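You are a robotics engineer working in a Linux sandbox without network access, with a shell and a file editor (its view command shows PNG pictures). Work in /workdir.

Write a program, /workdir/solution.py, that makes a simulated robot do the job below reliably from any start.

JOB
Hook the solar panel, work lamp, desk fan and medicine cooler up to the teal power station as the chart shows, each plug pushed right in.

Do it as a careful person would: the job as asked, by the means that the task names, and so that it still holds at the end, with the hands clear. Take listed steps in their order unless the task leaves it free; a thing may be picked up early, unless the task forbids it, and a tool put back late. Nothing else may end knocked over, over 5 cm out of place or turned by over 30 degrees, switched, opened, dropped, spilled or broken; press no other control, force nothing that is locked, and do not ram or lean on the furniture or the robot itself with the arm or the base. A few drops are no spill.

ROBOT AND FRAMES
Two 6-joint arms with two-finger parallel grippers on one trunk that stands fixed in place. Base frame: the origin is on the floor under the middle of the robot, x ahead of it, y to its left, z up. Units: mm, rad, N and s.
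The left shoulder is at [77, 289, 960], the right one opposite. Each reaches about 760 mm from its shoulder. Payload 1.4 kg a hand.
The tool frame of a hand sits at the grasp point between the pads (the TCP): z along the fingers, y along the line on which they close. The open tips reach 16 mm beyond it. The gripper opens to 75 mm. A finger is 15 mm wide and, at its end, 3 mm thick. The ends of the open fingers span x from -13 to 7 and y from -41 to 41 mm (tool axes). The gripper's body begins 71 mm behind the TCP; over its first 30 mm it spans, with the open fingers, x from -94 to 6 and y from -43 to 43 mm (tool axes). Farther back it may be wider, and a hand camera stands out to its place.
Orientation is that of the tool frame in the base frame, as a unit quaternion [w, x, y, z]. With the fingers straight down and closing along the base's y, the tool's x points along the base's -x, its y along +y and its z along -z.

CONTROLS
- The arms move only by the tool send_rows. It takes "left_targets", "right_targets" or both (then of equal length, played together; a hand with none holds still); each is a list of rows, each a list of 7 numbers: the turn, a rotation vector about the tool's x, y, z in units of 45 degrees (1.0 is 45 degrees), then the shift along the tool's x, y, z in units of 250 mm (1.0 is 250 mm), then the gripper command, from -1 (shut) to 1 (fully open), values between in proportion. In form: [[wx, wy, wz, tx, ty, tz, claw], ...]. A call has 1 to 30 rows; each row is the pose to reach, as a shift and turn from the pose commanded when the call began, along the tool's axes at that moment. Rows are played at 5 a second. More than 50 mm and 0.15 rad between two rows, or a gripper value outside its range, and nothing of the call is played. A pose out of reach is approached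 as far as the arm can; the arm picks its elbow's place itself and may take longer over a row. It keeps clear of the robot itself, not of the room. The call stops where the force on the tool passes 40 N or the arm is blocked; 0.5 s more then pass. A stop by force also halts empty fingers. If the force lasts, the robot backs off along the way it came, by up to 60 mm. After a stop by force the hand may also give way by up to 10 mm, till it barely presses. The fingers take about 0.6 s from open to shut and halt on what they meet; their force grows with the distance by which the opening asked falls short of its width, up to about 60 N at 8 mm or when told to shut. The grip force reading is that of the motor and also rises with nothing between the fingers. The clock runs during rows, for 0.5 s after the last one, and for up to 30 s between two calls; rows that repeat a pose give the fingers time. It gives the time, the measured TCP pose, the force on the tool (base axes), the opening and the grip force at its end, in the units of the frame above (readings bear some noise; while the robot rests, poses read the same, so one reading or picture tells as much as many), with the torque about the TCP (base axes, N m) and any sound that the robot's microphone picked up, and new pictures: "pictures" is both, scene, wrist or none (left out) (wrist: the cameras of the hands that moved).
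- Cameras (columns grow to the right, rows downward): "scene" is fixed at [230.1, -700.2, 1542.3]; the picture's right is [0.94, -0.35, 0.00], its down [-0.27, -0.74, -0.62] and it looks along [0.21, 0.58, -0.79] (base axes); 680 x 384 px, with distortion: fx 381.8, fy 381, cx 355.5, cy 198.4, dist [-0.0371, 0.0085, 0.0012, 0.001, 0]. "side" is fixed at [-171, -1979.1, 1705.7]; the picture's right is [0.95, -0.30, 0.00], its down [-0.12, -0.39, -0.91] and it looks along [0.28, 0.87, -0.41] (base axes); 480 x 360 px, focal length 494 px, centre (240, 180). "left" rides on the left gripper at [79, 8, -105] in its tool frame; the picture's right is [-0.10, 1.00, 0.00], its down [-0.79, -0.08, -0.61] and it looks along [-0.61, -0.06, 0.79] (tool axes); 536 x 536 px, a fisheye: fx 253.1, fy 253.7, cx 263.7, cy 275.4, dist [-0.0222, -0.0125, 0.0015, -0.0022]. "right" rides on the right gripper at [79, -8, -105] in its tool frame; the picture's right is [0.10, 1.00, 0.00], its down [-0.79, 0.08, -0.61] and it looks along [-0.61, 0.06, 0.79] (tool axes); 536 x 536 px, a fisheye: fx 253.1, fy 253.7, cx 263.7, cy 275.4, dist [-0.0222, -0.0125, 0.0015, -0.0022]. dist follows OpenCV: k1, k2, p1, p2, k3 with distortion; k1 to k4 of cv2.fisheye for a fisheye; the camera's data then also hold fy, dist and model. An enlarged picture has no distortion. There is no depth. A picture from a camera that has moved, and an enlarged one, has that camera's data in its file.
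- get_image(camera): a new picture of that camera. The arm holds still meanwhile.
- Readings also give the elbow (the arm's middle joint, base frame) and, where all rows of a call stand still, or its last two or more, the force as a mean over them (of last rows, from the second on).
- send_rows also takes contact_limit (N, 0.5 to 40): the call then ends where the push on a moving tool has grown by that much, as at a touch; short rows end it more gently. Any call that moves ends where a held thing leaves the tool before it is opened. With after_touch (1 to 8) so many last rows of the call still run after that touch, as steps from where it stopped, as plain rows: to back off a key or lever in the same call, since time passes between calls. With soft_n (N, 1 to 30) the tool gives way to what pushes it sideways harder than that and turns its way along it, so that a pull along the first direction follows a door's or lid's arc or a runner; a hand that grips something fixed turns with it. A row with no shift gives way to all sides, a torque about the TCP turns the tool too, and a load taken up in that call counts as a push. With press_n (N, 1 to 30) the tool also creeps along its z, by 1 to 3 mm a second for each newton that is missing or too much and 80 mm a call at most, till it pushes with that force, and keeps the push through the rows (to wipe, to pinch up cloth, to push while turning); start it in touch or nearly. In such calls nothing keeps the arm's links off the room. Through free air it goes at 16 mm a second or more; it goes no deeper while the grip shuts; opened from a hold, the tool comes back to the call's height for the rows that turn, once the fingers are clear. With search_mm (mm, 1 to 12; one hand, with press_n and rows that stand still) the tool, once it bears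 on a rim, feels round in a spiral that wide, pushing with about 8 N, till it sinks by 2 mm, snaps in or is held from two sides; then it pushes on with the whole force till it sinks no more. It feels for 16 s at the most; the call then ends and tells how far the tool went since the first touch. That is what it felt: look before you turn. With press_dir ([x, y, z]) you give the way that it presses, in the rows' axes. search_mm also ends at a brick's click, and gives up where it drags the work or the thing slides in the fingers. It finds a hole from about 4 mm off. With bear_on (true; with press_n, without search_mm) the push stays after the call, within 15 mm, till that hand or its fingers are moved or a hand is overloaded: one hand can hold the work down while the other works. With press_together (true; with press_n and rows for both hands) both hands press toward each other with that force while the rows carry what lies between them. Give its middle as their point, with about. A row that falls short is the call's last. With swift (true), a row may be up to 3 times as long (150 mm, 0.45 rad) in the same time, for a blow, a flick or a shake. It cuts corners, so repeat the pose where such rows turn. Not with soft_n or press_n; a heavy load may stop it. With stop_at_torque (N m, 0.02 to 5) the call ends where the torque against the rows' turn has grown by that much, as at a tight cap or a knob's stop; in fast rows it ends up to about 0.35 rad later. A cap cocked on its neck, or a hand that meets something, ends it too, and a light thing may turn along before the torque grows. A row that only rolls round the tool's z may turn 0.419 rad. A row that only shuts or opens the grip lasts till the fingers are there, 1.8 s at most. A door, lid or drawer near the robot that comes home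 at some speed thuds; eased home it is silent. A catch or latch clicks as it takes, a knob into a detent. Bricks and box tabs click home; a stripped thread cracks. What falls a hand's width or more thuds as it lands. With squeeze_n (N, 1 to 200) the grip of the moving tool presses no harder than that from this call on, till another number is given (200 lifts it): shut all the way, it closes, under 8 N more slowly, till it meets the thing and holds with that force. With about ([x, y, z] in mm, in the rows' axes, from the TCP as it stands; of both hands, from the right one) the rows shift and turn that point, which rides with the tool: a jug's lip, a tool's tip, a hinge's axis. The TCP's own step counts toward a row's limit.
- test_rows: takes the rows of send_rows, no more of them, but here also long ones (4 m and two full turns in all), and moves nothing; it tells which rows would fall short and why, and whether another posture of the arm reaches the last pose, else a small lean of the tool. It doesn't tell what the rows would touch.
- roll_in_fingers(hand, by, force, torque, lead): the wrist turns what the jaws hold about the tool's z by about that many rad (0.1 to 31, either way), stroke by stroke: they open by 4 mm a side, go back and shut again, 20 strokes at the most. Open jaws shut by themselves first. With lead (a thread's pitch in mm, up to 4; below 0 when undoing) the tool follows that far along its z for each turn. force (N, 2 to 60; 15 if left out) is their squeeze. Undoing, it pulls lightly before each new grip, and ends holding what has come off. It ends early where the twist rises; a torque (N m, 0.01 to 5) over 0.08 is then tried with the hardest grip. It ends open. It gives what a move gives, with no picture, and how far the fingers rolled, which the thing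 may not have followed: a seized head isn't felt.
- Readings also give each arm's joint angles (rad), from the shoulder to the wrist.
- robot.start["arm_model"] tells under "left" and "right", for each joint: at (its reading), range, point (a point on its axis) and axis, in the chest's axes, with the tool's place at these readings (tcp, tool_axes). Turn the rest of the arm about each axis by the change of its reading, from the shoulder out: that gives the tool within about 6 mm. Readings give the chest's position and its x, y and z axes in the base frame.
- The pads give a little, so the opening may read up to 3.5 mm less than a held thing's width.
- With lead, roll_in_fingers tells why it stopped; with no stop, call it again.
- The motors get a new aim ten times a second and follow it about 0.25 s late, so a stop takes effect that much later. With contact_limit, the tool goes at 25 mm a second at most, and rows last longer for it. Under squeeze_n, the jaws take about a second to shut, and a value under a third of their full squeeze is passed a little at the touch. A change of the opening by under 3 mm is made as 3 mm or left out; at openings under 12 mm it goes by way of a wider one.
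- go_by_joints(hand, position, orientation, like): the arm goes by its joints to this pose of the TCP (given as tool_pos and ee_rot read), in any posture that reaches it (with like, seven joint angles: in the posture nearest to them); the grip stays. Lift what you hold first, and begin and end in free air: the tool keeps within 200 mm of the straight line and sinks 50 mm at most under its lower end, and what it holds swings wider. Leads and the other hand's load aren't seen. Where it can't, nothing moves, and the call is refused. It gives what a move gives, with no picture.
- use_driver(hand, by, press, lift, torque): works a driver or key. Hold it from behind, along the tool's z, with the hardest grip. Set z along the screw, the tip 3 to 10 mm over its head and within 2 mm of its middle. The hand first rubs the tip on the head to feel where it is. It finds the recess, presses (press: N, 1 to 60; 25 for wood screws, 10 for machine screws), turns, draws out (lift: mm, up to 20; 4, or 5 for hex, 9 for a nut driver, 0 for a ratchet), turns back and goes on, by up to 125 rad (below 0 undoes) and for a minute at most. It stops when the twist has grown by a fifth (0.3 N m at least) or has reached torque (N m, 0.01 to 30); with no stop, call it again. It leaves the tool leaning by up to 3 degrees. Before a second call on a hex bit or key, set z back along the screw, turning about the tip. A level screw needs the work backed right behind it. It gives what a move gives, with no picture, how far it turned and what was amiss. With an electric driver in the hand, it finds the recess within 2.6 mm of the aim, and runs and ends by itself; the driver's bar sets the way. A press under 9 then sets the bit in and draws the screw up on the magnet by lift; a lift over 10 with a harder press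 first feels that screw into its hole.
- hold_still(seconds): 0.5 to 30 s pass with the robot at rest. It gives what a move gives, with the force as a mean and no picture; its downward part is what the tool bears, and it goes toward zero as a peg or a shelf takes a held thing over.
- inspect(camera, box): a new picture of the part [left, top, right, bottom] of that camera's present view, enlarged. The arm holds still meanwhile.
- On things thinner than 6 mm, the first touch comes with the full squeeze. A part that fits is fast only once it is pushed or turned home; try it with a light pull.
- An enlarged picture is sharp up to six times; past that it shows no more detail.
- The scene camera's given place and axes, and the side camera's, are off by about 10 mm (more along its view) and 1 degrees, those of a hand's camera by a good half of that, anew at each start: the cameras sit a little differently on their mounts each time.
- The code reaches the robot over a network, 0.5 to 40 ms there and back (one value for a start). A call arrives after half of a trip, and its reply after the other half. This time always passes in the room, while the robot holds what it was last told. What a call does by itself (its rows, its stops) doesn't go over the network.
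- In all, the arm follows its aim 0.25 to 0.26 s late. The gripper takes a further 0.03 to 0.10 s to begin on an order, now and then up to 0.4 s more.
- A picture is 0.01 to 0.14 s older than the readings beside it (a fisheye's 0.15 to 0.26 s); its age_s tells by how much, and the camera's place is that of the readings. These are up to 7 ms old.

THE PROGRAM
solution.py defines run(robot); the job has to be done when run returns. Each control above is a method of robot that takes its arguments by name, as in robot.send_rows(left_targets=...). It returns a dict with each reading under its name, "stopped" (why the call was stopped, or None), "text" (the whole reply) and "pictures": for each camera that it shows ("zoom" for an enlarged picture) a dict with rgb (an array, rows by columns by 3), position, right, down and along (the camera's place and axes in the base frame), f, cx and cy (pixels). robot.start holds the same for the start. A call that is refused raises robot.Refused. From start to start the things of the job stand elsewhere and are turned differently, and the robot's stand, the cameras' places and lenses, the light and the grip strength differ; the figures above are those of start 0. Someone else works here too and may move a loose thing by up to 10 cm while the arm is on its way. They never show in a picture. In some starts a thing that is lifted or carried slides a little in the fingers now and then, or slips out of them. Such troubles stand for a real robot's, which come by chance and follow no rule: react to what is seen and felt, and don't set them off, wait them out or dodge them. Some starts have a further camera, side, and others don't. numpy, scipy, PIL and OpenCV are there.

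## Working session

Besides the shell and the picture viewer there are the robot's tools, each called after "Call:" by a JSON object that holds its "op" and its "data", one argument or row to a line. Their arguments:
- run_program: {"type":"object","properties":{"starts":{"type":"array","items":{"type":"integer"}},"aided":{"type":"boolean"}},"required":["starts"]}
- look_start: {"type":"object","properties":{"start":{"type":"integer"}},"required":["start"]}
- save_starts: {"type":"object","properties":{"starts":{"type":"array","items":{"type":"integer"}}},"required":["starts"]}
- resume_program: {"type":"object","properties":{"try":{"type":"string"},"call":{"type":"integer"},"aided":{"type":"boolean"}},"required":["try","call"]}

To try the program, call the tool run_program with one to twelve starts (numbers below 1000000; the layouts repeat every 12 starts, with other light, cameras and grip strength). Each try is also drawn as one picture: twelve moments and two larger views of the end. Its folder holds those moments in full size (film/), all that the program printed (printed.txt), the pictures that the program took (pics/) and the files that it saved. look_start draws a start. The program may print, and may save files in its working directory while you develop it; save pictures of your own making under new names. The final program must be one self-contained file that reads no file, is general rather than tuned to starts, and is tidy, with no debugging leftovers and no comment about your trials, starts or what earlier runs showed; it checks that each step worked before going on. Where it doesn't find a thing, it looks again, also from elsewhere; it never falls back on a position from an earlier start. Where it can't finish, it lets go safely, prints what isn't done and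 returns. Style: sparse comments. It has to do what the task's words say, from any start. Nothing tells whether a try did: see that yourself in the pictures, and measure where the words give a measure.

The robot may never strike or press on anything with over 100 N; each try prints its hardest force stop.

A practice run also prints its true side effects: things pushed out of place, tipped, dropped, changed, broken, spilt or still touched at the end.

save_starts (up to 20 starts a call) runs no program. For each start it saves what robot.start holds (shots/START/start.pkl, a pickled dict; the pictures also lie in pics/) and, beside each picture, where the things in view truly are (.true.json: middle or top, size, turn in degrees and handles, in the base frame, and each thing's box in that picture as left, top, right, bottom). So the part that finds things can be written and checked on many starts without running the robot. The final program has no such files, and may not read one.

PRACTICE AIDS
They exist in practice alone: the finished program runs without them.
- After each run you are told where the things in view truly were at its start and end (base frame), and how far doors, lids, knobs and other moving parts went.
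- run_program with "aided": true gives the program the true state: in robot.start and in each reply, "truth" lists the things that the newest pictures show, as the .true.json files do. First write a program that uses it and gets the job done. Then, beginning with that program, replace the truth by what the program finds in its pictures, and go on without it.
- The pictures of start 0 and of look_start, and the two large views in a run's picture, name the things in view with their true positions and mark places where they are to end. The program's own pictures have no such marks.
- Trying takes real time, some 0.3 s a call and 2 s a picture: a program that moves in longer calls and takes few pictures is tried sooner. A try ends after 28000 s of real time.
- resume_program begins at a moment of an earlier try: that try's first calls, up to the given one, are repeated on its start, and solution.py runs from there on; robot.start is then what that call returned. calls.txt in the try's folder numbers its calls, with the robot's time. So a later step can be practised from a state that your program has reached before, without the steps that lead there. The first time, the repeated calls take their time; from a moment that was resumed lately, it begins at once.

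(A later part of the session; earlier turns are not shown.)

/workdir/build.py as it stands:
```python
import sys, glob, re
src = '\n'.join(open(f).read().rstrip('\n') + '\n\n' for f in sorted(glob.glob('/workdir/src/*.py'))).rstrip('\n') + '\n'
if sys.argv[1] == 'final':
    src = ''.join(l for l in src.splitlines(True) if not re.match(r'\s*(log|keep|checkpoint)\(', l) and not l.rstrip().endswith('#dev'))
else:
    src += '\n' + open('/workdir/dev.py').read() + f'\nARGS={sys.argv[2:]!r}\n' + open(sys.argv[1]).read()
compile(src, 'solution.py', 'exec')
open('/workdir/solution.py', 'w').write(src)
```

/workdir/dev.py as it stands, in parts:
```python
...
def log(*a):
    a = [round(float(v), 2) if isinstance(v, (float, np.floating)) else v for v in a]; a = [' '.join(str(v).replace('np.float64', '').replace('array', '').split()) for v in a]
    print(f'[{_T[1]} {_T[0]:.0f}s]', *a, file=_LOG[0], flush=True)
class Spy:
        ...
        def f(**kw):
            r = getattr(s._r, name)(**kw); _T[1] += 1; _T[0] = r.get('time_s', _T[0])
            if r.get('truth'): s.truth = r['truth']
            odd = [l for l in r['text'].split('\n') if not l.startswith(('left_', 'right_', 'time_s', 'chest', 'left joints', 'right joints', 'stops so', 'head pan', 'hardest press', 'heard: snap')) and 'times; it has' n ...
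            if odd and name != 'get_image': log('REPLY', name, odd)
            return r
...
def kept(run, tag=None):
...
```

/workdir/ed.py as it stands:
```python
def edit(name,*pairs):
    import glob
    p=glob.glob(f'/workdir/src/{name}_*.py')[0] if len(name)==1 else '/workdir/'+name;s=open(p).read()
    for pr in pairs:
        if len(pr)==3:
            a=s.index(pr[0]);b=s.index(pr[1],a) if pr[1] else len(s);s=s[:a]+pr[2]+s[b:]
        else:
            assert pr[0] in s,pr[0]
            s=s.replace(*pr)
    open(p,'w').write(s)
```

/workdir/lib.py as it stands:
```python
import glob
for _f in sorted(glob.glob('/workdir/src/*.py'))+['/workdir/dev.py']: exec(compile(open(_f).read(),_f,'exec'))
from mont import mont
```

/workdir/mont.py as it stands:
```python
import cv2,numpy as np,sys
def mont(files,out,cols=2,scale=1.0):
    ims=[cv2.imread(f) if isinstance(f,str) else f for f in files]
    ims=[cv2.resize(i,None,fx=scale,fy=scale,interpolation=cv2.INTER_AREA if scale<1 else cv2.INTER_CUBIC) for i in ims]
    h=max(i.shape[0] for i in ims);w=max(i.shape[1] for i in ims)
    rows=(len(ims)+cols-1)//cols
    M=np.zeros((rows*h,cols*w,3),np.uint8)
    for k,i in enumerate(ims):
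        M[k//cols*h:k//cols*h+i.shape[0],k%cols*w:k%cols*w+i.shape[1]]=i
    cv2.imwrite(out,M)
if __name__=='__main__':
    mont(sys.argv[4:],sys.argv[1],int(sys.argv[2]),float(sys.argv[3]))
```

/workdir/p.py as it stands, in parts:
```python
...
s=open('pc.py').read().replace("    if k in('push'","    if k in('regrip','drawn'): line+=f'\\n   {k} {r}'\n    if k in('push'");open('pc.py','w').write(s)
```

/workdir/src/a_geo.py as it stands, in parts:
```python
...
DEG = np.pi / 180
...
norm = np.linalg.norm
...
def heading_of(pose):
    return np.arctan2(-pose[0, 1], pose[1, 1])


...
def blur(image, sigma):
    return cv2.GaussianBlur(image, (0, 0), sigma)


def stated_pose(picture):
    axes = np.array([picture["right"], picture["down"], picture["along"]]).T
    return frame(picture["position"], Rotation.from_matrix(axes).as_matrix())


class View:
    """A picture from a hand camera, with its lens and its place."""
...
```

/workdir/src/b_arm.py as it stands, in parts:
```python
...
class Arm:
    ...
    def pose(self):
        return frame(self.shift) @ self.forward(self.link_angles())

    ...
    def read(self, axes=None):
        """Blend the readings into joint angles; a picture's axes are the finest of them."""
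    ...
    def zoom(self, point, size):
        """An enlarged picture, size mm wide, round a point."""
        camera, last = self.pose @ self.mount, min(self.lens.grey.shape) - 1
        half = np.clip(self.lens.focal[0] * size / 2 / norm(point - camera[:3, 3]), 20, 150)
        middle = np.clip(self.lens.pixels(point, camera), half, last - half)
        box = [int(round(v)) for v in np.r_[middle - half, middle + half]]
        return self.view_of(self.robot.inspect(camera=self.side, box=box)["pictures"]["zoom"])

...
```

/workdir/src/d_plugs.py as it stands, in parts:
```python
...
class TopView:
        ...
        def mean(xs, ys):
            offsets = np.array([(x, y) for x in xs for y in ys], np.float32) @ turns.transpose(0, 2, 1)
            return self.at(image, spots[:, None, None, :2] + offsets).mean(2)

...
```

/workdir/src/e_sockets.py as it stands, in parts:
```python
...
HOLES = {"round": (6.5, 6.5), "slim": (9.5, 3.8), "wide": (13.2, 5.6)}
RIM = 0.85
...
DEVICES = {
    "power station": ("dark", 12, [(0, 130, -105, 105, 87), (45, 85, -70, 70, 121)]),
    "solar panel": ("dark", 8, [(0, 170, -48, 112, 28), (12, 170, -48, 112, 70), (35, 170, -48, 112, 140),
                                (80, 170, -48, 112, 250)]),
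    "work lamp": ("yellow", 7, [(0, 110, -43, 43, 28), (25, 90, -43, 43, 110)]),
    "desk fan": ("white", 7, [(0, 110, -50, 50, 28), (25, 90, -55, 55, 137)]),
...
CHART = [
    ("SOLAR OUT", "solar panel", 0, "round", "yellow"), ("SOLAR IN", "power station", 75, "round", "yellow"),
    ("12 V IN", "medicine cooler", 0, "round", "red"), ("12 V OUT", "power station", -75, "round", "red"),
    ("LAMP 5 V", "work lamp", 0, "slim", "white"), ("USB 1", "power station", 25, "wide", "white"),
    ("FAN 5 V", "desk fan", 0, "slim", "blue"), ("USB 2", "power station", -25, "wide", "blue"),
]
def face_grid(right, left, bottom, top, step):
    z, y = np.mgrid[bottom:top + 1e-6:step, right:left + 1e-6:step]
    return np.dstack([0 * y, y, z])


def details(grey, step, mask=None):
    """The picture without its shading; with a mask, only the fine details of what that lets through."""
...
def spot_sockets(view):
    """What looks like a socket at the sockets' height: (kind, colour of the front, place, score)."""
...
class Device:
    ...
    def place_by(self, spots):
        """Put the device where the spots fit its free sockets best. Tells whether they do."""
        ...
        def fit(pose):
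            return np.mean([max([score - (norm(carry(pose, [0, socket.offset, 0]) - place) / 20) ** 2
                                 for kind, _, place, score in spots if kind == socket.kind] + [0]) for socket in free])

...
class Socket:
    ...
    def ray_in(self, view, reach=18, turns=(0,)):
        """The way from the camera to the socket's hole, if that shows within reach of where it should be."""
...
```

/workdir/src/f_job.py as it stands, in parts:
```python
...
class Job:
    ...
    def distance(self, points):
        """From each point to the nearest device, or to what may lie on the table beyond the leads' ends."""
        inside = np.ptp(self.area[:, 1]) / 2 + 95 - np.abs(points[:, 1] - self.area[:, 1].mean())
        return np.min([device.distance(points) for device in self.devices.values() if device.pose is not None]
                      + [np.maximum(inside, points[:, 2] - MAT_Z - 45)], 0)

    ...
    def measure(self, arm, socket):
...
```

View /workdir/v/a.png

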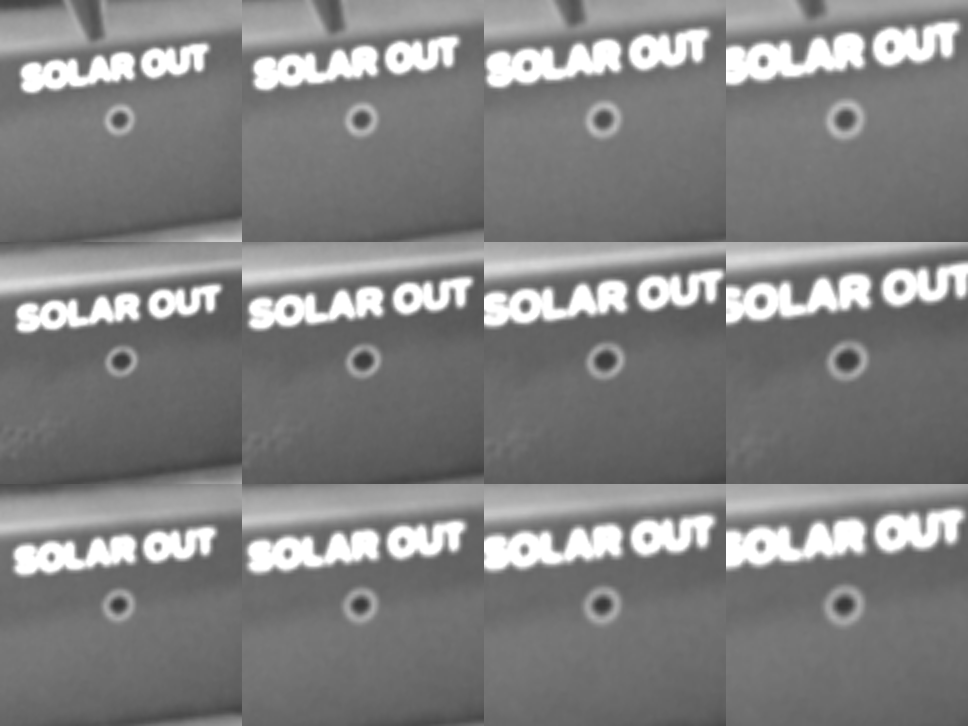

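```bash
cd /workdir && nproc && cat > t18.py <<'E'
from lib import *
import lib,json,sys,re,os
from multiprocessing import Pool
cv2.setNumThreads(1)
def load(f):
    d=json.load(open(f[:-4]+'.json'));d['rgb']=cv2.imread(f)[...,::-1];return View(d,stated_pose(d))
def make(soft,outer,gamma,rim0):
    def det(g,step):
        im=np.sqrt(np.maximum(g,0));return blur(im,.3/step)-blur(im,outer/step)
    def socket_scores(grey, kind, step,*a):
        _, y, z = np.abs(face_grid(-13, 13, -8, 8, step)).transpose(2, 0, 1)
        width, height = HOLES[kind]
        outside = np.hypot(y, z) - width / 2 if kind == "round" else np.maximum(y - width / 2, z - height / 2)
        hole, ring = (np.clip(0.5 - (outside - edge) / step, 0, 1).astype(np.float32) for edge in (0, RIM))
        image, scores = det(grey, step), []
        spread = np.sqrt(np.maximum(cv2.blur(image ** 2, y.shape[::-1]) - cv2.blur(image, y.shape[::-1]) ** 2, 0) + 0.01)
        for front, rim in ((0.3, rim0), (1.0, 0.8)):
            stencil = det(blur((0.1 + front * (1 - ring) + rim * (ring - hole))**gamma, soft / step)**(1/gamma), step)
            stencil = (stencil - stencil.mean()) / stencil.std() / stencil.size
            scores.append(cv2.filter2D(image, -1, stencil) / spread)
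        return np.array(scores)
    return socket_scores
VAR=[(.3,5,1,1),(.6,5,2.2,1),(.6,3,2.2,1),(.75,3,2.2,1),(.6,3,2.2,1.3)]
def one(run):
    out=[]
    if run=='64':
        vs=[load(f) for f in sorted(glob.glob('runs/041_start64/pics/*zoom.png'))[:5]]
        true={'SOLAR OUT':[505,258],'12 V IN':[513,-323],'LAMP 5 V':[463,146],'FAN 5 V':[518,-180],'SOLAR IN':[480,68]}
    else:
        vs=[d['view'] for d in kept(run,'front')[:5]];true={}
        for l in open(f'runs/{run}/log.txt'):
            m=re.search(r'measure (.*?) \[(.*?)\]',l)
            if m: true.setdefault(m[1],[float(t) for t in m[2].split()][:2])
    for var in VAR:
        lib.socket_scores=make(*var);spots=[s for v in vs for s in lib.spot_sockets(v)]
        devs={n:Device(n) for n in DEVICES};socks=[Socket(l,devs[n],*r) for l,n,*r in CHART];st=devs['power station'];ok=st.place_by(spots)
        row=[np.mean([max([s[3] for s in spots if s[:2]==(k.kind,'dark') and norm(s[2]-k.pose[:3,3])<15]+[0]) for k in st.sockets]) if ok else 0, norm(st.sockets[0].pose[:2,3]-true['SOLAR IN'])/100 if ok and 'SOLAR IN' in true else 0]
        for k in socks[::2]:
            c=[s for s in spots if s[:2]==(k.kind,k.device.colour) and (not ok or st.distance(s[2])>25)]
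            if k.label not in true: row+=[np.nan]*2;continue
            row+=[max([s[3] for s in c if norm(s[2][:2]-true[k.label])<30]+[0]),max([s[3] for s in c if norm(s[2][:2]-true[k.label])>=30]+[0])]
        out.append(row)
    return out
runs=[os.path.basename(r) for n in ('028','033','038') for r in sorted(glob.glob(f'runs/{n}_*'))]+['64']
with Pool(min(os.cpu_count(),4)) as p: R=np.array(p.map(one,runs),float)
for i,v in enumerate(VAR):
    print(v,'\n true min',np.nanmin(R[:-1,i,::2],0),'med',np.nanmedian(R[:-1,i,::2],0),'false max',np.nanmax(R[:-1,i,1::2],0),'\n 64:',R[-1,i])
E
time timeout 560 python3 t18.py 2>&1 | grep -v "^\[0 0s"
```

```text
2
(0.3, 5, 1, 1) 
 true min [0.86 0.72 0.89 0.92 0.96] med [0.91 0.86 0.96 0.95 0.98] false max [0.04 0.   0.66 0.62 0.72] 
 64: [0.9  0.17 0.66 0.88 0.97 0.   0.95 0.61 0.97 0.96]
(0.6, 5, 2.2, 1) 
 true min [0.   0.81 0.93 0.94 0.97] med [0.85 0.93 0.96 0.96 0.98] false max [0.03 0.88 0.67 0.64 0.87] 
 64: [0.85 0.17 0.82 0.83 0.97 0.   0.96 0.61 0.97 0.95]
(0.6, 3, 2.2, 1) 
 true min [0.   0.82 0.92 0.93 0.96] med [0.9  0.95 0.96 0.96 0.98] false max [0.03 0.84 0.6  0.62 0.7 ] 
 64: [0.89 0.17 0.91 0.87 0.96 0.   0.96 0.   0.96 0.93]
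(0.75, 3, 2.2, 1) 
 true min [0.   0.77 0.9  0.92 0.96] med [0.87 0.93 0.95 0.96 0.98] false max [0.03 0.81 0.61 0.63 0.71] 
 64: [0.85 0.17 0.91 0.84 0.95 0.   0.96 0.55 0.96 0.93]
(0.6, 3, 2.2, 1.3) 
 true min [0.   0.79 0.92 0.93 0.96] med [0.86 0.93 0.96 0.96 0.98] false max [0.03 0.88 0.6  0.62 0.82] 
 64: [0.86 0.17 0.91 0.82 0.96 0.   0.96 0.   0.96 0.93]
real	2m44.268s
user	5m0.130s
sys	0m2.198s
```

```bash
cd /workdir && cat > t19.py <<'E'
import re
s=open('t18.py').read()
s=s.replace("VAR=[(.3,5,1,1),(.6,5,2.2,1),(.6,3,2.2,1),(.75,3,2.2,1),(.6,3,2.2,1.3)]","""VAR=[((.3,5,1,1),(.6,5,2,1)),((.25,3,2,1),(.6,3,2,1)),((.2,3,2,1),(.55,3,2,1))]
_m=make
def make(*vs):
    fs=[_m(*v) for v in vs];return lambda *a: np.max([f(*a) for f in fs],0)""")
exec(s)
E
time timeout 500 python3 t19.py 2>&1 | grep -v "^\[0 0s"
python3 - <<'E'
import glob,re,numpy as np,collections
d=collections.defaultdict(list)
for f in glob.glob('/workdir/runs/0[23][38]_*/log.txt'):
    for l in open(f):
        m=re.search(r'\] ray (.*) ([-\d.]+)$',l)
        if m: d[m[1]].append(float(m[2]))
for k,v in d.items():
    v=np.sort(v);print(k,'below',v[v<=.68][-4:],'above',v[v>.68][:6])
E
```

```text
((0.3, 5, 1, 1), (0.6, 5, 2, 1)) 
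 true min [0.87 0.83 0.93 0.94 0.97] med [0.91 0.94 0.97 0.96 0.98] false max [0.04 0.   0.67 0.64 0.73] 
 64: [0.9  0.17 0.81 0.88 0.97 0.   0.96 0.61 0.97 0.96]
((0.25, 3, 2, 1), (0.6, 3, 2, 1)) 
 true min [0.89 0.9  0.92 0.94 0.97] med [0.92 0.95 0.97 0.96 0.98] false max [0.04 0.56 0.6  0.62 0.7 ] 
 64: [0.91 0.17 0.91 0.88 0.97 0.   0.96 0.   0.96 0.94]
((0.2, 3, 2, 1), (0.55, 3, 2, 1)) 
 true min [0.88 0.88 0.92 0.94 0.97] med [0.92 0.95 0.96 0.96 0.98] false max [0.04 0.55 0.6  0.61 0.7 ] 
 64: [0.91 0.17 0.9  0.89 0.97 0.   0.96 0.   0.96 0.94]
SOLAR OUT below [0.16 0.16 0.16 0.2 ] above [0.83 0.84 0.84 0.84 0.86 0.86]
SOLAR IN below [0.18 0.2  0.2  0.23] above [0.84 0.87 0.87 0.87 0.89 0.9 ]
12 V IN below [0.24 0.25 0.25 0.27] above [0.93 0.93 0.93 0.93 0.94 0.95]
12 V OUT below [0.24 0.24 0.24 0.25] above [0.73 0.8  0.8  0.83 0.84 0.84]
LAMP 5 V below [0.22 0.22 0.24 0.25] above [0.91 0.92 0.92 0.92 0.93 0.93]
USB 1 below [0.22 0.27 0.3  0.33] above [0.8  0.84 0.86 0.87 0.88 0.89]
FAN 5 V below [0.29 0.29 0.3  0.33] above [0.97 0.98 0.98 0.98 0.98 0.98]
USB 2 below [0.23 0.24 0.28 0.29] above [0.79 0.79 0.79 0.8  0.81 0.81]
real	2m40.545s
user	4m54.246s
sys	0m1.961s
```

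```bash
cd /workdir && python3 - <<'E'
from ed import edit
edit('e',('def details(grey','def socket_scores','''def details(grey, step, size, mask=1):
    """What is finer than size mm in the part of a picture that the mask lets through."""
    image, mask = np.sqrt(np.maximum(grey, 0)), np.ones_like(grey) * mask
    fine, coarse = (blur(image * mask, s / step) / (blur(mask, s / step) + 1e-4) for s in (0.3, size))
    return (fine - coarse) * mask


'''),
('''    image, scores = details(grey, step), []
''','''    image = details(grey, step, 3)
'''),
('''    for front, rim in ((0.3, 1.0), (1.0, 0.8)):''','def front_colour','''
    def likeness(front, rim, softness):
        light = blur((0.1 + front * (1 - ring) + rim * (ring - hole)) ** 2, softness / step)
        stencil = details(np.sqrt(light), step, 3)
        return cv2.filter2D(image, -1, (stencil - stencil.mean()) / stencil.std() / stencil.size) / spread

    return np.max([[likeness(0.3, 1.0, softness), likeness(1.0, 0.8, softness)] for softness in (0.25, 0.6)], 0)


'''),
("label))), self.STEP)\n","label))), self.STEP, 5)\n"),
("self.STEP, mask)","self.STEP, 1.5, mask)"),
("self.STEP)))), self.STEP, 1)","self.STEP)))), self.STEP, 1.5)"),
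("if score > 0.68 else None","if score > 0.65 else None"),
("fit(best) < 0.68","fit(best) < 0.74"))
edit('f',('''        """Look along the row for these devices' sockets; a second time from other places."""
        spots = []
        for x, shift in ((self.area[0, 0] + 50, 0), (self.area[0, 0] + 10, 75)):
            posts = ''','''        """Look along the row for these devices' sockets; if need be, again from other places."""
        spots = []
        for ahead, shift, width in ((50, 0, 330), (10, 75, 330), (30, -40, 230)):
            x, posts = self.area[0, 0] + ahead, '''),("SOCKET_Z]), 330)","SOCKET_Z]), width)"))
E
cat > t20.py <<'E'
from lib import *
import lib,os
old={}
for f in sorted(glob.glob('old/src041/*.py')): exec(open(f).read(),old)
S={};lib.log=lambda *a:S.__setitem__('n',a);old['log']=lambda *a:S.__setitem__('o',a)
rows=[];ch=[]
for run in sorted(glob.glob('runs/038_*'))+sorted(glob.glob('runs/033_*')):
    ks=kept(os.path.basename(run));fs=[d for d in ks if d['tag']=='face']
    for a,b in zip(fs[::2],fs[1::2]):
        row=next(r for r in CHART if r[0]==a['label']);res=[]
        for ns in (old,vars(lib)):
            k=ns['Socket'](row[0],ns['Device'](row[1]),*row[2:]);k.pose=a['pose']
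            sc=[]
            if ns is not old:
                for v in (a,b): k.ray_in(v['view'],turns=(-18,0,18));sc.append(S['n'][2])
            ok=k.measure([b['view'],a['view']]);res.append(np.r_[k.pose[:3,3],heading_of(k.pose)/DEG,ok])
        rows.append(np.r_[res[1]-res[0],min(sc)])
    for d in ks:
        if d['tag']=='check':
            for kind in HOLES:
                k=Socket('x',Device('work lamp'),0,kind,'red');k.pose=d['S'];k.ray_in(d['view'],5);ch.append(S['n'][2])
rows=np.array(rows);print(len(rows),'mean',rows.mean(0),'maxabs',np.abs(rows).max(0),'min score',np.sort(rows[:,-1])[:6]);print('filled',np.sort(ch)[-12:])
E
time timeout 550 python3 t20.py; grep -h "measure SOLAR OUT" runs/038_start57/log.txt runs/033_start45/log.txt
```

```text
207 mean [-0.   -0.    0.   -0.    0.    0.94] maxabs [0.11 0.06 0.04 0.31 0.   0.99] min score [0.82 0.82 0.85 0.86 0.86 0.86]
filled [0.34 0.34 0.34 0.34 0.34 0.34 0.35 0.36 0.38 0.41 0.45 0.45]
[105 193s] measure SOLAR OUT [553.04 161.8 775.87] [ 1.11 1.55 -1.63] 15.78 0.93
[106 202s] measure SOLAR OUT [552.82 161.51 776. ] [ 1.7 1.67 -1.5 ] 15.65 0.94
real	2m32.674s
user	2m29.224s
sys	0m3.514s
```

```bash
cd /workdir && python3 build.py final && python3 lint.py && cp -r src old/src042 && cp solution.py old/final042.py
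```

```text
undefined []
```

Call:
{"op": "run_program", "data": {
  "starts": [64,72,73,74,75,76,77,78,79,80,81,82]
}}

```text
start 64: the program ran to its end; ended at 1682 s after 828 calls; force stops 0; side effects: none; picture: runs/042_start64/film.png
truly, at the start (base frame, mm): yellow lead middle [391.0, -158.0, 748.0]; yellow round plug middle [410.0, 29.0, 748.0], turned -5.0 degrees; yellow round plug middle [381.0, -349.0, 748.0], turned 179.0 degrees; white lead middle [380.0, -249.0, 744.0]; white slim plug middle [395.0, -65.0, 747.0], turned -6.0 degrees; white wide plug middle [374.0, -438.0, 747.0], turned 177.0 degrees; blue lead middle [347.0, 93.0, 744.0]; blue wide plug middle [340.0, 284.0, 747.0], turned 1.0 degrees; blue slim plug middle [347.0, -94.0, 747.0], turned 179.0 degrees; red lead middle [383.0, 170.0, 746.0]; red round plug middle [405.0, 354.0, 748.0], turned -8.0 degrees; red round plug middle [349.0, -8.0, 748.0], turned 165.0 degrees; desk fan middle [560.0, -202.0, 827.0], turned -98.0 degrees; teal power station middle [542.0, -14.0, 819.0], turned -88.0 degrees; work lamp middle [533.0, 157.0, 814.0], turned -88.0 degrees; medicine cooler middle [584.0, -356.0, 804.0], turned -93.0 degrees
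truly, at the end (base frame, mm): yellow lead middle [407.0, 203.0, 761.0]; yellow round plug middle [524.0, 273.0, 780.0], turned -80.0 degrees; yellow round plug middle [460.0, 59.0, 780.0], turned -89.0 degrees; white lead middle [353.0, 83.0, 757.0]; white slim plug middle [462.0, 154.0, 780.0], turned -87.0 degrees; white wide plug middle [461.0, 9.0, 780.0], turned -88.0 degrees; blue lead middle [383.0, -78.0, 761.0]; blue wide plug middle [463.0, -41.0, 780.0], turned -89.0 degrees; blue slim plug middle [490.0, -192.0, 780.0], turned -98.0 degrees; red lead middle [392.0, -184.0, 760.0]; red round plug middle [464.0, -91.0, 780.0], turned -88.0 degrees; red round plug middle [486.0, -331.0, 780.0], turned -93.0 degrees; gauze box middle [360.0, -585.0, 759.0], turned 3.0 degrees; penlight box middle [355.0, -665.0, 757.0], turned 1.0 degrees; address label middle [540.0, -620.0, 815.0], turned -90.0 degrees; medicine cooler middle [584.0, -356.0, 804.0], turned -93.0 degrees

start 72: the program ran to its end; ended at 1170 s after 575 calls; force stops 0; side effects: none; picture: runs/042_start72/film.png
truly, at the start (base frame, mm): yellow lead middle [366.0, -251.0, 744.0]; yellow round plug middle [376.0, -63.0, 748.0], turned -3.0 degrees; yellow round plug middle [356.0, -440.0, 748.0], turned 177.0 degrees; white lead middle [448.0, -234.0, 744.0]; white slim plug middle [435.0, -47.0, 747.0], turned 4.0 degrees; white wide plug middle [460.0, -423.0, 747.0], turned -176.0 degrees; blue lead middle [433.0, 201.0, 744.0]; blue wide plug middle [418.0, 389.0, 747.0], turned 5.0 degrees; blue slim plug middle [448.0, 14.0, 747.0], turned -176.0 degrees; red lead middle [332.0, 199.0, 744.0]; red round plug middle [331.0, 388.0, 748.0], turned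 0.0 degrees; red round plug middle [332.0, 10.0, 748.0], turned -180.0 degrees; desk fan middle [586.0, -214.0, 827.0], turned -89.0 degrees; medicine cooler middle [600.0, -353.0, 804.0], turned -90.0 degrees; work lamp middle [596.0, 151.0, 814.0], turned -98.0 degrees; teal power station middle [611.0, -28.0, 819.0], turned -91.0 degrees
truly, at the end (base frame, mm): yellow lead middle [441.0, 188.0, 760.0]; yellow round plug middle [531.0, 272.0, 780.0], turned -89.0 degrees; yellow round plug middle [533.0, 49.0, 780.0], turned -92.0 degrees; white lead middle [438.0, 125.0, 759.0]; white slim plug middle [525.0, 161.0, 779.0], turned -100.0 degrees; white wide plug middle [531.0, 0.0, 780.0], turned -92.0 degrees; blue lead middle [457.0, -158.0, 766.0]; blue wide plug middle [531.0, -51.0, 780.0], turned -92.0 degrees; blue slim plug middle [515.0, -215.0, 780.0], turned -90.0 degrees; red lead middle [448.0, -185.0, 760.0]; red round plug middle [530.0, -101.0, 779.0], turned -91.0 degrees; red round plug middle [501.0, -333.0, 780.0], turned -90.0 degrees; gauze box middle [410.0, -585.0, 759.0], turned 3.0 degrees; penlight box middle [405.0, -665.0, 757.0], turned 1.0 degrees; medicine cooler middle [600.0, -353.0, 804.0], turned -90.0 degrees; address label middle [590.0, -620.0, 815.0], turned -90.0 degrees

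start 73: the program ran to its end; ended at 1165 s after 572 calls; force stops 0; side effects: none; picture: runs/042_start73/film.png
truly, at the start (base frame, mm): yellow lead middle [350.0, -252.0, 744.0]; yellow round plug middle [351.0, -63.0, 748.0], turned 0.0 degrees; yellow round plug middle [349.0, -441.0, 748.0], turned 180.0 degrees; white lead middle [425.0, -243.0, 744.0]; white slim plug middle [428.0, -56.0, 747.0], turned -1.0 degrees; white wide plug middle [422.0, -432.0, 747.0], turned 179.0 degrees; blue lead middle [421.0, 198.0, 744.0]; blue wide plug middle [418.0, 387.0, 747.0], turned 1.0 degrees; blue slim plug middle [424.0, 11.0, 747.0], turned -179.0 degrees; red lead middle [353.0, 196.0, 744.0]; red round plug middle [355.0, 385.0, 748.0], turned -1.0 degrees; red round plug middle [350.0, 7.0, 748.0], turned 179.0 degrees; desk fan middle [592.0, -212.0, 827.0], turned -86.0 degrees; teal power station middle [579.0, -30.0, 819.0], turned -90.0 degrees; work lamp middle [613.0, 138.0, 814.0], turned -90.0 degrees; medicine cooler middle [598.0, -370.0, 804.0], turned -92.0 degrees
truly, at the end (base frame, mm): yellow lead middle [431.0, 192.0, 760.0]; yellow round plug middle [535.0, 275.0, 780.0], turned -92.0 degrees; yellow round plug middle [499.0, 44.0, 780.0], turned -90.0 degrees; white lead middle [431.0, 116.0, 760.0]; white slim plug middle [542.0, 140.0, 779.0], turned -92.0 degrees; white wide plug middle [500.0, -6.0, 780.0], turned -90.0 degrees; blue lead middle [439.0, -155.0, 772.0]; blue wide plug middle [499.0, -56.0, 780.0], turned -90.0 degrees; blue slim plug middle [521.0, -216.0, 781.0], turned -87.0 degrees; red lead middle [438.0, -205.0, 757.0]; red round plug middle [500.0, -106.0, 780.0], turned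 -89.0 degrees; red round plug middle [499.0, -347.0, 780.0], turned -92.0 degrees; gauze box middle [410.0, -585.0, 759.0], turned 3.0 degrees; penlight box middle [405.0, -665.0, 757.0], turned 1.0 degrees; medicine cooler middle [598.0, -370.0, 804.0], turned -92.0 degrees; address label middle [590.0, -620.0, 815.0], turned -90.0 degrees

start 74: the program ran to its end; ended at 1160 s after 586 calls; force stops 0; side effects: none; picture: runs/042_start74/film.png
truly, at the start (base frame, mm): yellow lead middle [346.0, -223.0, 744.0]; yellow round plug middle [337.0, -34.0, 748.0], turned 3.0 degrees; yellow round plug middle [355.0, -412.0, 748.0], turned -177.0 degrees; white lead middle [462.0, -173.0, 744.0]; white slim plug middle [457.0, 14.0, 747.0], turned 2.0 degrees; white wide plug middle [468.0, -362.0, 747.0], turned -178.0 degrees; blue lead middle [413.0, 206.0, 744.0]; blue wide plug middle [417.0, 395.0, 747.0], turned -1.0 degrees; blue slim plug middle [409.0, 18.0, 747.0], turned 179.0 degrees; red lead middle [393.0, 143.0, 746.0]; red round plug middle [450.0, 317.0, 748.0], turned -7.0 degrees; red round plug middle [402.0, -58.0, 748.0], turned 173.0 degrees; desk fan middle [570.0, -210.0, 827.0], turned -90.0 degrees; teal power station middle [601.0, -24.0, 819.0], turned -96.0 degrees; medicine cooler middle [600.0, -353.0, 804.0], turned -90.0 degrees; work lamp middle [621.0, 163.0, 814.0], turned -90.0 degrees
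truly, at the end (base frame, mm): yellow lead middle [448.0, 203.0, 760.0]; yellow round plug middle [538.0, 276.0, 780.0], turned -90.0 degrees; yellow round plug middle [530.0, 59.0, 780.0], turned -96.0 degrees; white lead middle [448.0, 137.0, 760.0]; white slim plug middle [549.0, 165.0, 780.0], turned -93.0 degrees; white wide plug middle [524.0, 9.0, 780.0], turned -96.0 degrees; blue lead middle [422.0, -80.0, 760.0]; blue wide plug middle [519.0, -41.0, 780.0], turned -96.0 degrees; blue slim plug middle [498.0, -210.0, 779.0], turned -90.0 degrees; red lead middle [418.0, -197.0, 760.0]; red round plug middle [514.0, -91.0, 780.0], turned -94.0 degrees; red round plug middle [500.0, -333.0, 780.0], turned -91.0 degrees; gauze box middle [410.0, -585.0, 759.0], turned 3.0 degrees; penlight box middle [405.0, -665.0, 757.0], turned 1.0 degrees; medicine cooler middle [600.0, -353.0, 804.0], turned -90.0 degrees; address label middle [590.0, -620.0, 815.0], turned -90.0 degrees

start 75: the program ran to its end; ended at 1233 s after 606 calls; force stops 0; side effects: none; picture: runs/042_start75/film.png
truly, at the start (base frame, mm): yellow lead middle [377.0, -285.0, 744.0]; yellow round plug middle [402.0, -98.0, 748.0], turned -7.0 degrees; yellow round plug middle [353.0, -473.0, 748.0], turned 172.0 degrees; white lead middle [444.0, -301.0, 744.0]; white slim plug middle [438.0, -114.0, 747.0], turned 2.0 degrees; white wide plug middle [449.0, -490.0, 747.0], turned -178.0 degrees; blue lead middle [446.0, 141.0, 744.0]; blue wide plug middle [439.0, 330.0, 747.0], turned 2.0 degrees; blue slim plug middle [452.0, -47.0, 747.0], turned -178.0 degrees; red lead middle [350.0, 143.0, 744.0]; red round plug middle [359.0, 332.0, 748.0],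 turned -3.0 degrees; red round plug middle [341.0, -46.0, 748.0], turned 177.0 degrees; desk fan middle [579.0, -260.0, 827.0], turned -89.0 degrees; teal power station middle [599.0, -74.0, 819.0], turned -95.0 degrees; medicine cooler middle [603.0, -412.0, 804.0], turned -96.0 degrees; work lamp middle [570.0, 103.0, 814.0], turned -90.0 degrees
truly, at the end (base frame, mm): yellow lead middle [430.0, 151.0, 761.0]; yellow round plug middle [507.0, 229.0, 780.0], turned -95.0 degrees; yellow round plug middle [526.0, 8.0, 780.0], turned -96.0 degrees; white lead middle [416.0, 71.0, 760.0]; white slim plug middle [499.0, 103.0, 780.0], turned -90.0 degrees; white wide plug middle [522.0, -42.0, 780.0], turned -95.0 degrees; blue lead middle [421.0, -135.0, 759.0]; blue wide plug middle [518.0, -92.0, 779.0], turned -95.0 degrees; blue slim plug middle [508.0, -261.0, 779.0], turned -89.0 degrees; red lead middle [429.0, -226.0, 759.0]; red round plug middle [513.0, -142.0, 779.0], turned -94.0 degrees; red round plug middle [506.0, -380.0, 780.0], turned -97.0 degrees; gauze box middle [410.0, -635.0, 759.0], turned 3.0 degrees; medicine cooler middle [603.0, -411.0, 804.0], turned -96.0 degrees; desk fan middle [579.0, -260.0, 827.0], turned -89.0 degrees; penlight box middle [405.0, -715.0, 757.0], turned 1.0 degrees

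start 76: the program ran to its end; ended at 1737 s after 851 calls; force stops 0; side effects: none; picture: runs/042_start76/film.png
truly, at the start (base frame, mm): yellow lead middle [391.0, -158.0, 748.0]; yellow round plug middle [410.0, 29.0, 748.0], turned -5.0 degrees; yellow round plug middle [381.0, -349.0, 748.0], turned 179.0 degrees; white lead middle [380.0, -249.0, 744.0]; white slim plug middle [395.0, -65.0, 747.0], turned -6.0 degrees; white wide plug middle [374.0, -438.0, 747.0], turned 177.0 degrees; blue lead middle [347.0, 93.0, 744.0]; blue wide plug middle [340.0, 284.0, 747.0], turned 1.0 degrees; blue slim plug middle [347.0, -94.0, 747.0], turned 179.0 degrees; red lead middle [383.0, 170.0, 746.0]; red round plug middle [405.0, 354.0, 748.0], turned -8.0 degrees; red round plug middle [349.0, -8.0, 748.0], turned 165.0 degrees; work lamp middle [533.0, 157.0, 814.0], turned -88.0 degrees; teal power station middle [542.0, -14.0, 819.0], turned -88.0 degrees; desk fan middle [560.0, -202.0, 827.0], turned -98.0 degrees; medicine cooler middle [584.0, -356.0, 804.0], turned -93.0 degrees
truly, at the end (base frame, mm): yellow lead middle [408.0, 205.0, 760.0]; yellow round plug middle [523.0, 273.0, 780.0], turned -80.0 degrees; yellow round plug middle [459.0, 59.0, 780.0], turned -89.0 degrees; white lead middle [358.0, 64.0, 757.0]; white slim plug middle [463.0, 154.0, 780.0], turned -87.0 degrees; white wide plug middle [461.0, 9.0, 780.0], turned -88.0 degrees; blue lead middle [409.0, -141.0, 771.0]; blue wide plug middle [463.0, -41.0, 780.0], turned -88.0 degrees; blue slim plug middle [490.0, -192.0, 780.0], turned -98.0 degrees; red lead middle [419.0, -185.0, 757.0]; red round plug middle [463.0, -91.0, 779.0], turned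 -88.0 degrees; red round plug middle [485.0, -330.0, 780.0], turned -95.0 degrees; gauze box middle [360.0, -585.0, 759.0], turned 3.0 degrees; medicine cooler middle [584.0, -356.0, 804.0], turned -93.0 degrees; penlight box middle [355.0, -665.0, 757.0], turned 1.0 degrees; address label middle [540.0, -620.0, 815.0], turned -90.0 degrees

start 77: the program ran to its end; ended at 1278 s after 638 calls; force stops 0; side effects: none; picture: runs/042_start77/film.png
truly, at the start (base frame, mm): yellow lead middle [361.0, -301.0, 744.0]; yellow round plug middle [370.0, -112.0, 748.0], turned -3.0 degrees; yellow round plug middle [352.0, -490.0, 748.0], turned 177.0 degrees; white lead middle [437.0, -241.0, 744.0]; white slim plug middle [459.0, -55.0, 747.0], turned -7.0 degrees; white wide plug middle [415.0, -429.0, 747.0], turned 173.0 degrees; blue lead middle [424.0, 129.0, 744.0]; blue wide plug middle [424.0, 318.0, 747.0], turned 0.0 degrees; blue slim plug middle [424.0, -59.0, 747.0], turned 180.0 degrees; red lead middle [365.0, 139.0, 744.0]; red round plug middle [338.0, 326.0, 748.0], turned 8.0 degrees; red round plug middle [392.0, -48.0, 748.0], turned -172.0 degrees; desk fan middle [579.0, -262.0, 827.0], turned -91.0 degrees; teal power station middle [579.0, -78.0, 819.0], turned -88.0 degrees; work lamp middle [585.0, 94.0, 814.0], turned -94.0 degrees; medicine cooler middle [615.0, -415.0, 804.0], turned -91.0 degrees
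truly, at the end (base frame, mm): yellow lead middle [421.0, 141.0, 760.0]; yellow round plug middle [516.0, 227.0, 780.0], turned -94.0 degrees; yellow round plug middle [497.0, -6.0, 779.0], turned -88.0 degrees; white lead middle [416.0, 66.0, 760.0]; white slim plug middle [514.0, 99.0, 780.0], turned -94.0 degrees; white wide plug middle [499.0, -56.0, 780.0], turned -88.0 degrees; blue lead middle [408.0, -147.0, 761.0]; blue wide plug middle [501.0, -106.0, 780.0], turned -88.0 degrees; blue slim plug middle [508.0, -261.0, 780.0], turned -91.0 degrees; red lead middle [430.0, -248.0, 758.0]; red round plug middle [503.0, -156.0, 780.0], turned -87.0 degrees; red round plug middle [515.0, -393.0, 780.0], turned -91.0 degrees; gauze box middle [410.0, -635.0, 759.0], turned 3.0 degrees; medicine cooler middle [615.0, -415.0, 804.0], turned -91.0 degrees; desk fan middle [579.0, -262.0, 827.0], turned -91.0 degrees; penlight box middle [405.0, -715.0, 757.0], turned 1.0 degrees

start 78: the program ran to its end; ended at 1201 s after 593 calls; force stops 0; side effects: none; picture: runs/042_start78/film.png
truly, at the start (base frame, mm): yellow lead middle [391.0, -354.0, 744.0]; yellow round plug middle [389.0, -165.0, 748.0], turned 1.0 degrees; yellow round plug middle [393.0, -543.0, 748.0], turned -179.0 degrees; white lead middle [461.0, -351.0, 744.0]; white slim plug middle [468.0, -163.0, 747.0], turned -2.0 degrees; white wide plug middle [454.0, -540.0, 747.0], turned 178.0 degrees; blue lead middle [436.0, 98.0, 744.0]; blue wide plug middle [426.0, 287.0, 747.0], turned 3.0 degrees; blue slim plug middle [445.0, -89.0, 747.0], turned -177.0 degrees; red lead middle [336.0, 98.0, 744.0]; red round plug middle [338.0, 287.0, 748.0], turned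 0.0 degrees; red round plug middle [335.0, -91.0, 748.0], turned 180.0 degrees; teal power station middle [580.0, -125.0, 819.0], turned -90.0 degrees; desk fan middle [611.0, -307.0, 827.0], turned -93.0 degrees; work lamp middle [585.0, 44.0, 814.0], turned -96.0 degrees; solar panel middle [605.0, 201.0, 883.0], turned -84.0 degrees
truly, at the end (base frame, mm): yellow lead middle [411.0, 83.0, 758.0]; yellow round plug middle [507.0, 161.0, 780.0], turned -85.0 degrees; yellow round plug middle [499.0, -50.0, 780.0], turned -91.0 degrees; white lead middle [417.0, 22.0, 760.0]; white slim plug middle [515.0, 51.0, 780.0], turned -96.0 degrees; white wide plug middle [500.0, -100.0, 780.0], turned -90.0 degrees; blue lead middle [423.0, -195.0, 761.0]; blue wide plug middle [500.0, -150.0, 780.0], turned -90.0 degrees; blue slim plug middle [540.0, -303.0, 780.0], turned -93.0 degrees; red lead middle [439.0, -297.0, 758.0]; red round plug middle [499.0, -200.0, 779.0], turned -89.0 degrees; red round plug middle [536.0, -438.0, 780.0], turned -89.0 degrees; gauze box middle [410.0, -685.0, 759.0], turned 3.0 degrees; medicine cooler middle [635.0, -456.0, 804.0], turned -89.0 degrees; desk fan middle [611.0, -307.0, 827.0], turned -93.0 degrees; penlight box middle [405.0, -765.0, 757.0], turned 1.0 degrees

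start 79: the program ran to its end; ended at 1093 s after 539 calls; force stops 0; side effects: none; picture: runs/042_start79/film.png
truly, at the start (base frame, mm): yellow lead middle [303.0, -356.0, 744.0]; yellow round plug middle [304.0, -167.0, 748.0], turned 0.0 degrees; yellow round plug middle [302.0, -545.0, 748.0], turned 180.0 degrees; white lead middle [402.0, -330.0, 744.0]; white slim plug middle [410.0, -142.0, 747.0], turned -2.0 degrees; white wide plug middle [395.0, -519.0, 747.0], turned 178.0 degrees; blue lead middle [367.0, 91.0, 744.0]; blue wide plug middle [363.0, 280.0, 747.0], turned 1.0 degrees; blue slim plug middle [370.0, -96.0, 747.0], turned -179.0 degrees; red lead middle [319.0, 59.0, 744.0]; red round plug middle [302.0, 247.0, 748.0], turned 5.0 degrees; red round plug middle [336.0, -129.0, 748.0], turned -175.0 degrees; work lamp middle [520.0, 53.0, 814.0], turned -90.0 degrees; desk fan middle [520.0, -310.0, 827.0], turned -90.0 degrees; teal power station middle [550.0, -130.0, 819.0], turned -88.0 degrees; solar panel middle [593.0, 195.0, 883.0], turned -93.0 degrees
truly, at the end (base frame, mm): yellow lead middle [392.0, 85.0, 758.0]; yellow round plug middle [491.0, 170.0, 779.0], turned -92.0 degrees; yellow round plug middle [468.0, -58.0, 780.0], turned -89.0 degrees; white lead middle [365.0, 8.0, 759.0]; white slim plug middle [449.0, 53.0, 780.0], turned -91.0 degrees; white wide plug middle [469.0, -108.0, 780.0], turned -89.0 degrees; blue lead middle [368.0, -192.0, 760.0]; blue wide plug middle [471.0, -158.0, 780.0], turned -88.0 degrees; blue slim plug middle [449.0, -310.0, 780.0], turned -90.0 degrees; red lead middle [390.0, -307.0, 760.0]; red round plug middle [472.0, -209.0, 780.0], turned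 -87.0 degrees; red round plug middle [479.0, -449.0, 779.0], turned -83.0 degrees; desk fan middle [520.0, -310.0, 827.0], turned -90.0 degrees; medicine cooler middle [580.0, -457.0, 804.0], turned -83.0 degrees; gauze box middle [360.0, -685.0, 759.0], turned 3.0 degrees; address label middle [540.0, -720.0, 815.0], turned -90.0 degrees

start 80: the program ran to its end; ended at 1084 s after 543 calls; force stops 0; side effects: none; picture: runs/042_start80/film.png
truly, at the start (base frame, mm): yellow lead middle [314.0, -253.0, 744.0]; yellow round plug middle [289.0, -65.0, 748.0], turned 8.0 degrees; yellow round plug middle [339.0, -440.0, 748.0], turned -172.0 degrees; white lead middle [393.0, -231.0, 744.0]; white slim plug middle [398.0, -43.0, 747.0], turned -2.0 degrees; white wide plug middle [387.0, -419.0, 747.0], turned 178.0 degrees; blue lead middle [374.0, 203.0, 744.0]; blue wide plug middle [383.0, 392.0, 747.0], turned -3.0 degrees; blue slim plug middle [364.0, 16.0, 747.0], turned 177.0 degrees; red lead middle [292.0, 189.0, 744.0]; red round plug middle [294.0, 378.0, 748.0], turned -1.0 degrees; red round plug middle [290.0, 0.0, 748.0], turned 179.0 degrees; work lamp middle [540.0, 145.0, 814.0], turned -91.0 degrees; teal power station middle [527.0, -31.0, 819.0], turned -88.0 degrees; desk fan middle [569.0, -222.0, 827.0], turned -98.0 degrees; solar panel middle [567.0, 297.0, 883.0], turned -91.0 degrees
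truly, at the end (base frame, mm): yellow lead middle [367.0, 184.0, 758.0]; yellow round plug middle [464.0, 268.0, 780.0], turned -91.0 degrees; yellow round plug middle [444.0, 43.0, 780.0], turned -90.0 degrees; white lead middle [366.0, 114.0, 760.0]; white slim plug middle [469.0, 146.0, 780.0], turned -91.0 degrees; white wide plug middle [446.0, -8.0, 780.0], turned -89.0 degrees; blue lead middle [404.0, -157.0, 772.0]; blue wide plug middle [448.0, -58.0, 780.0], turned -89.0 degrees; blue slim plug middle [499.0, -212.0, 780.0], turned -98.0 degrees; red lead middle [397.0, -201.0, 757.0]; red round plug middle [450.0, -108.0, 780.0], turned -88.0 degrees; red round plug middle [480.0, -344.0, 779.0], turned -96.0 degrees; gauze box middle [360.0, -585.0, 759.0], turned 3.0 degrees; medicine cooler middle [578.0, -374.0, 804.0], turned -95.0 degrees; address label middle [540.0, -620.0, 815.0], turned -90.0 degrees; penlight box middle [355.0, -665.0, 757.0], turned 1.0 degrees

start 81: the program ran to its end; ended at 1263 s after 639 calls; force stops 0; side effects: none; picture: runs/042_start81/film.png
truly, at the start (base frame, mm): yellow lead middle [347.0, -347.0, 744.0]; yellow round plug middle [345.0, -158.0, 748.0], turned 1.0 degrees; yellow round plug middle [350.0, -537.0, 748.0], turned -179.0 degrees; white lead middle [414.0, -344.0, 744.0]; white slim plug middle [411.0, -156.0, 747.0], turned 1.0 degrees; white wide plug middle [417.0, -533.0, 747.0], turned -179.0 degrees; blue lead middle [466.0, 102.0, 744.0]; blue wide plug middle [468.0, 291.0, 747.0], turned -1.0 degrees; blue slim plug middle [464.0, -86.0, 747.0], turned 179.0 degrees; red lead middle [387.0, 102.0, 744.0]; red round plug middle [380.0, 291.0, 748.0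], turned 2.0 degrees; red round plug middle [393.0, -87.0, 748.0], turned -178.0 degrees; desk fan middle [564.0, -309.0, 827.0], turned -89.0 degrees; work lamp middle [607.0, 52.0, 814.0], turned -95.0 degrees; teal power station middle [616.0, -126.0, 819.0], turned -90.0 degrees; medicine cooler middle [600.0, -453.0, 804.0], turned -90.0 degrees
truly, at the end (base frame, mm): yellow lead middle [443.0, 79.0, 759.0]; yellow round plug middle [536.0, 161.0, 780.0], turned -73.0 degrees; yellow round plug middle [537.0, -51.0, 780.0], turned -91.0 degrees; white lead middle [444.0, 21.0, 760.0]; white slim plug middle [536.0, 58.0, 780.0], turned -95.0 degrees; white wide plug middle [536.0, -101.0, 780.0], turned -90.0 degrees; blue lead middle [459.0, -252.0, 766.0]; blue wide plug middle [535.0, -151.0, 780.0], turned -90.0 degrees; blue slim plug middle [494.0, -310.0, 780.0], turned -89.0 degrees; red lead middle [446.0, -292.0, 758.0]; red round plug middle [536.0, -201.0, 780.0], turned -90.0 degrees; red round plug middle [499.0, -433.0, 780.0], turned -89.0 degrees; desk fan middle [564.0, -309.0, 827.0], turned -89.0 degrees; medicine cooler middle [600.0, -453.0, 804.0], turned -90.0 degrees; gauze box middle [410.0, -685.0, 759.0], turned 3.0 degrees; penlight box middle [405.0, -765.0, 757.0], turned 1.0 degrees

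start 82: the program ran to its end; ended at 1210 s after 600 calls; force stops 0; side effects: none; picture: runs/042_start82/film.png
truly, at the start (base frame, mm): yellow lead middle [345.0, -177.0, 744.0]; yellow round plug middle [337.0, 12.0, 748.0], turned 3.0 degrees; yellow round plug middle [355.0, -366.0, 748.0], turned -177.0 degrees; white lead middle [449.0, -189.0, 744.0]; white slim plug middle [439.0, -1.0, 747.0], turned 3.0 degrees; white wide plug middle [460.0, -377.0, 747.0], turned -177.0 degrees; blue lead middle [449.0, 247.0, 744.0]; blue wide plug middle [459.0, 436.0, 747.0], turned -3.0 degrees; blue slim plug middle [439.0, 60.0, 747.0], turned 177.0 degrees; red lead middle [368.0, 194.0, 744.0]; red round plug middle [355.0, 382.0, 748.0], turned 4.0 degrees; red round plug middle [381.0, 5.0, 748.0], turned -176.0 degrees; work lamp middle [570.0, 203.0, 814.0], turned -90.0 degrees; desk fan middle [586.0, -154.0, 827.0], turned -89.0 degrees; teal power station middle [588.0, 31.0, 819.0], turned -86.0 degrees; solar panel middle [602.0, 367.0, 883.0], turned -89.0 degrees
truly, at the end (base frame, mm): yellow lead middle [415.0, 241.0, 760.0]; yellow round plug middle [501.0, 335.0, 780.0], turned -89.0 degrees; yellow round plug middle [504.0, 100.0, 780.0], turned -86.0 degrees; white lead middle [409.0, 166.0, 759.0]; white slim plug middle [498.0, 204.0, 779.0], turned -95.0 degrees; white wide plug middle [507.0, 50.0, 780.0], turned -86.0 degrees; blue lead middle [415.0, -44.0, 760.0]; blue wide plug middle [510.0, 0.0, 780.0], turned -86.0 degrees; blue slim plug middle [515.0, -156.0, 779.0], turned -89.0 degrees; red lead middle [429.0, -142.0, 758.0]; red round plug middle [515.0, -50.0, 780.0], turned -85.0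 degrees; red round plug middle [511.0, -288.0, 780.0], turned -92.0 degrees; gauze box middle [410.0, -535.0, 759.0], turned 3.0 degrees; penlight box middle [405.0, -615.0, 757.0], turned 1.0 degrees; solar panel middle [602.0, 367.0, 883.0], turned -89.0 degrees; address label middle [590.0, -570.0, 815.0], turned -90.0 degrees
```

```bash
cd /workdir; python3 - <<'E'
from mont import *
import glob
fs=sorted(glob.glob('runs/042_start80/pics/*zoom.png'),key=lambda f:int(f.split('/')[-1].split('_')[0]))
print(len(fs),fs[-1])
mont([cv2.imread(f)[::-1,::-1].copy() for f in fs[-8:]],'v/a.png',4,0.75)
E
cat runs/042_*/printed.txt | head
```

```text
74 runs/042_start80/pics/595_zoom.png
```

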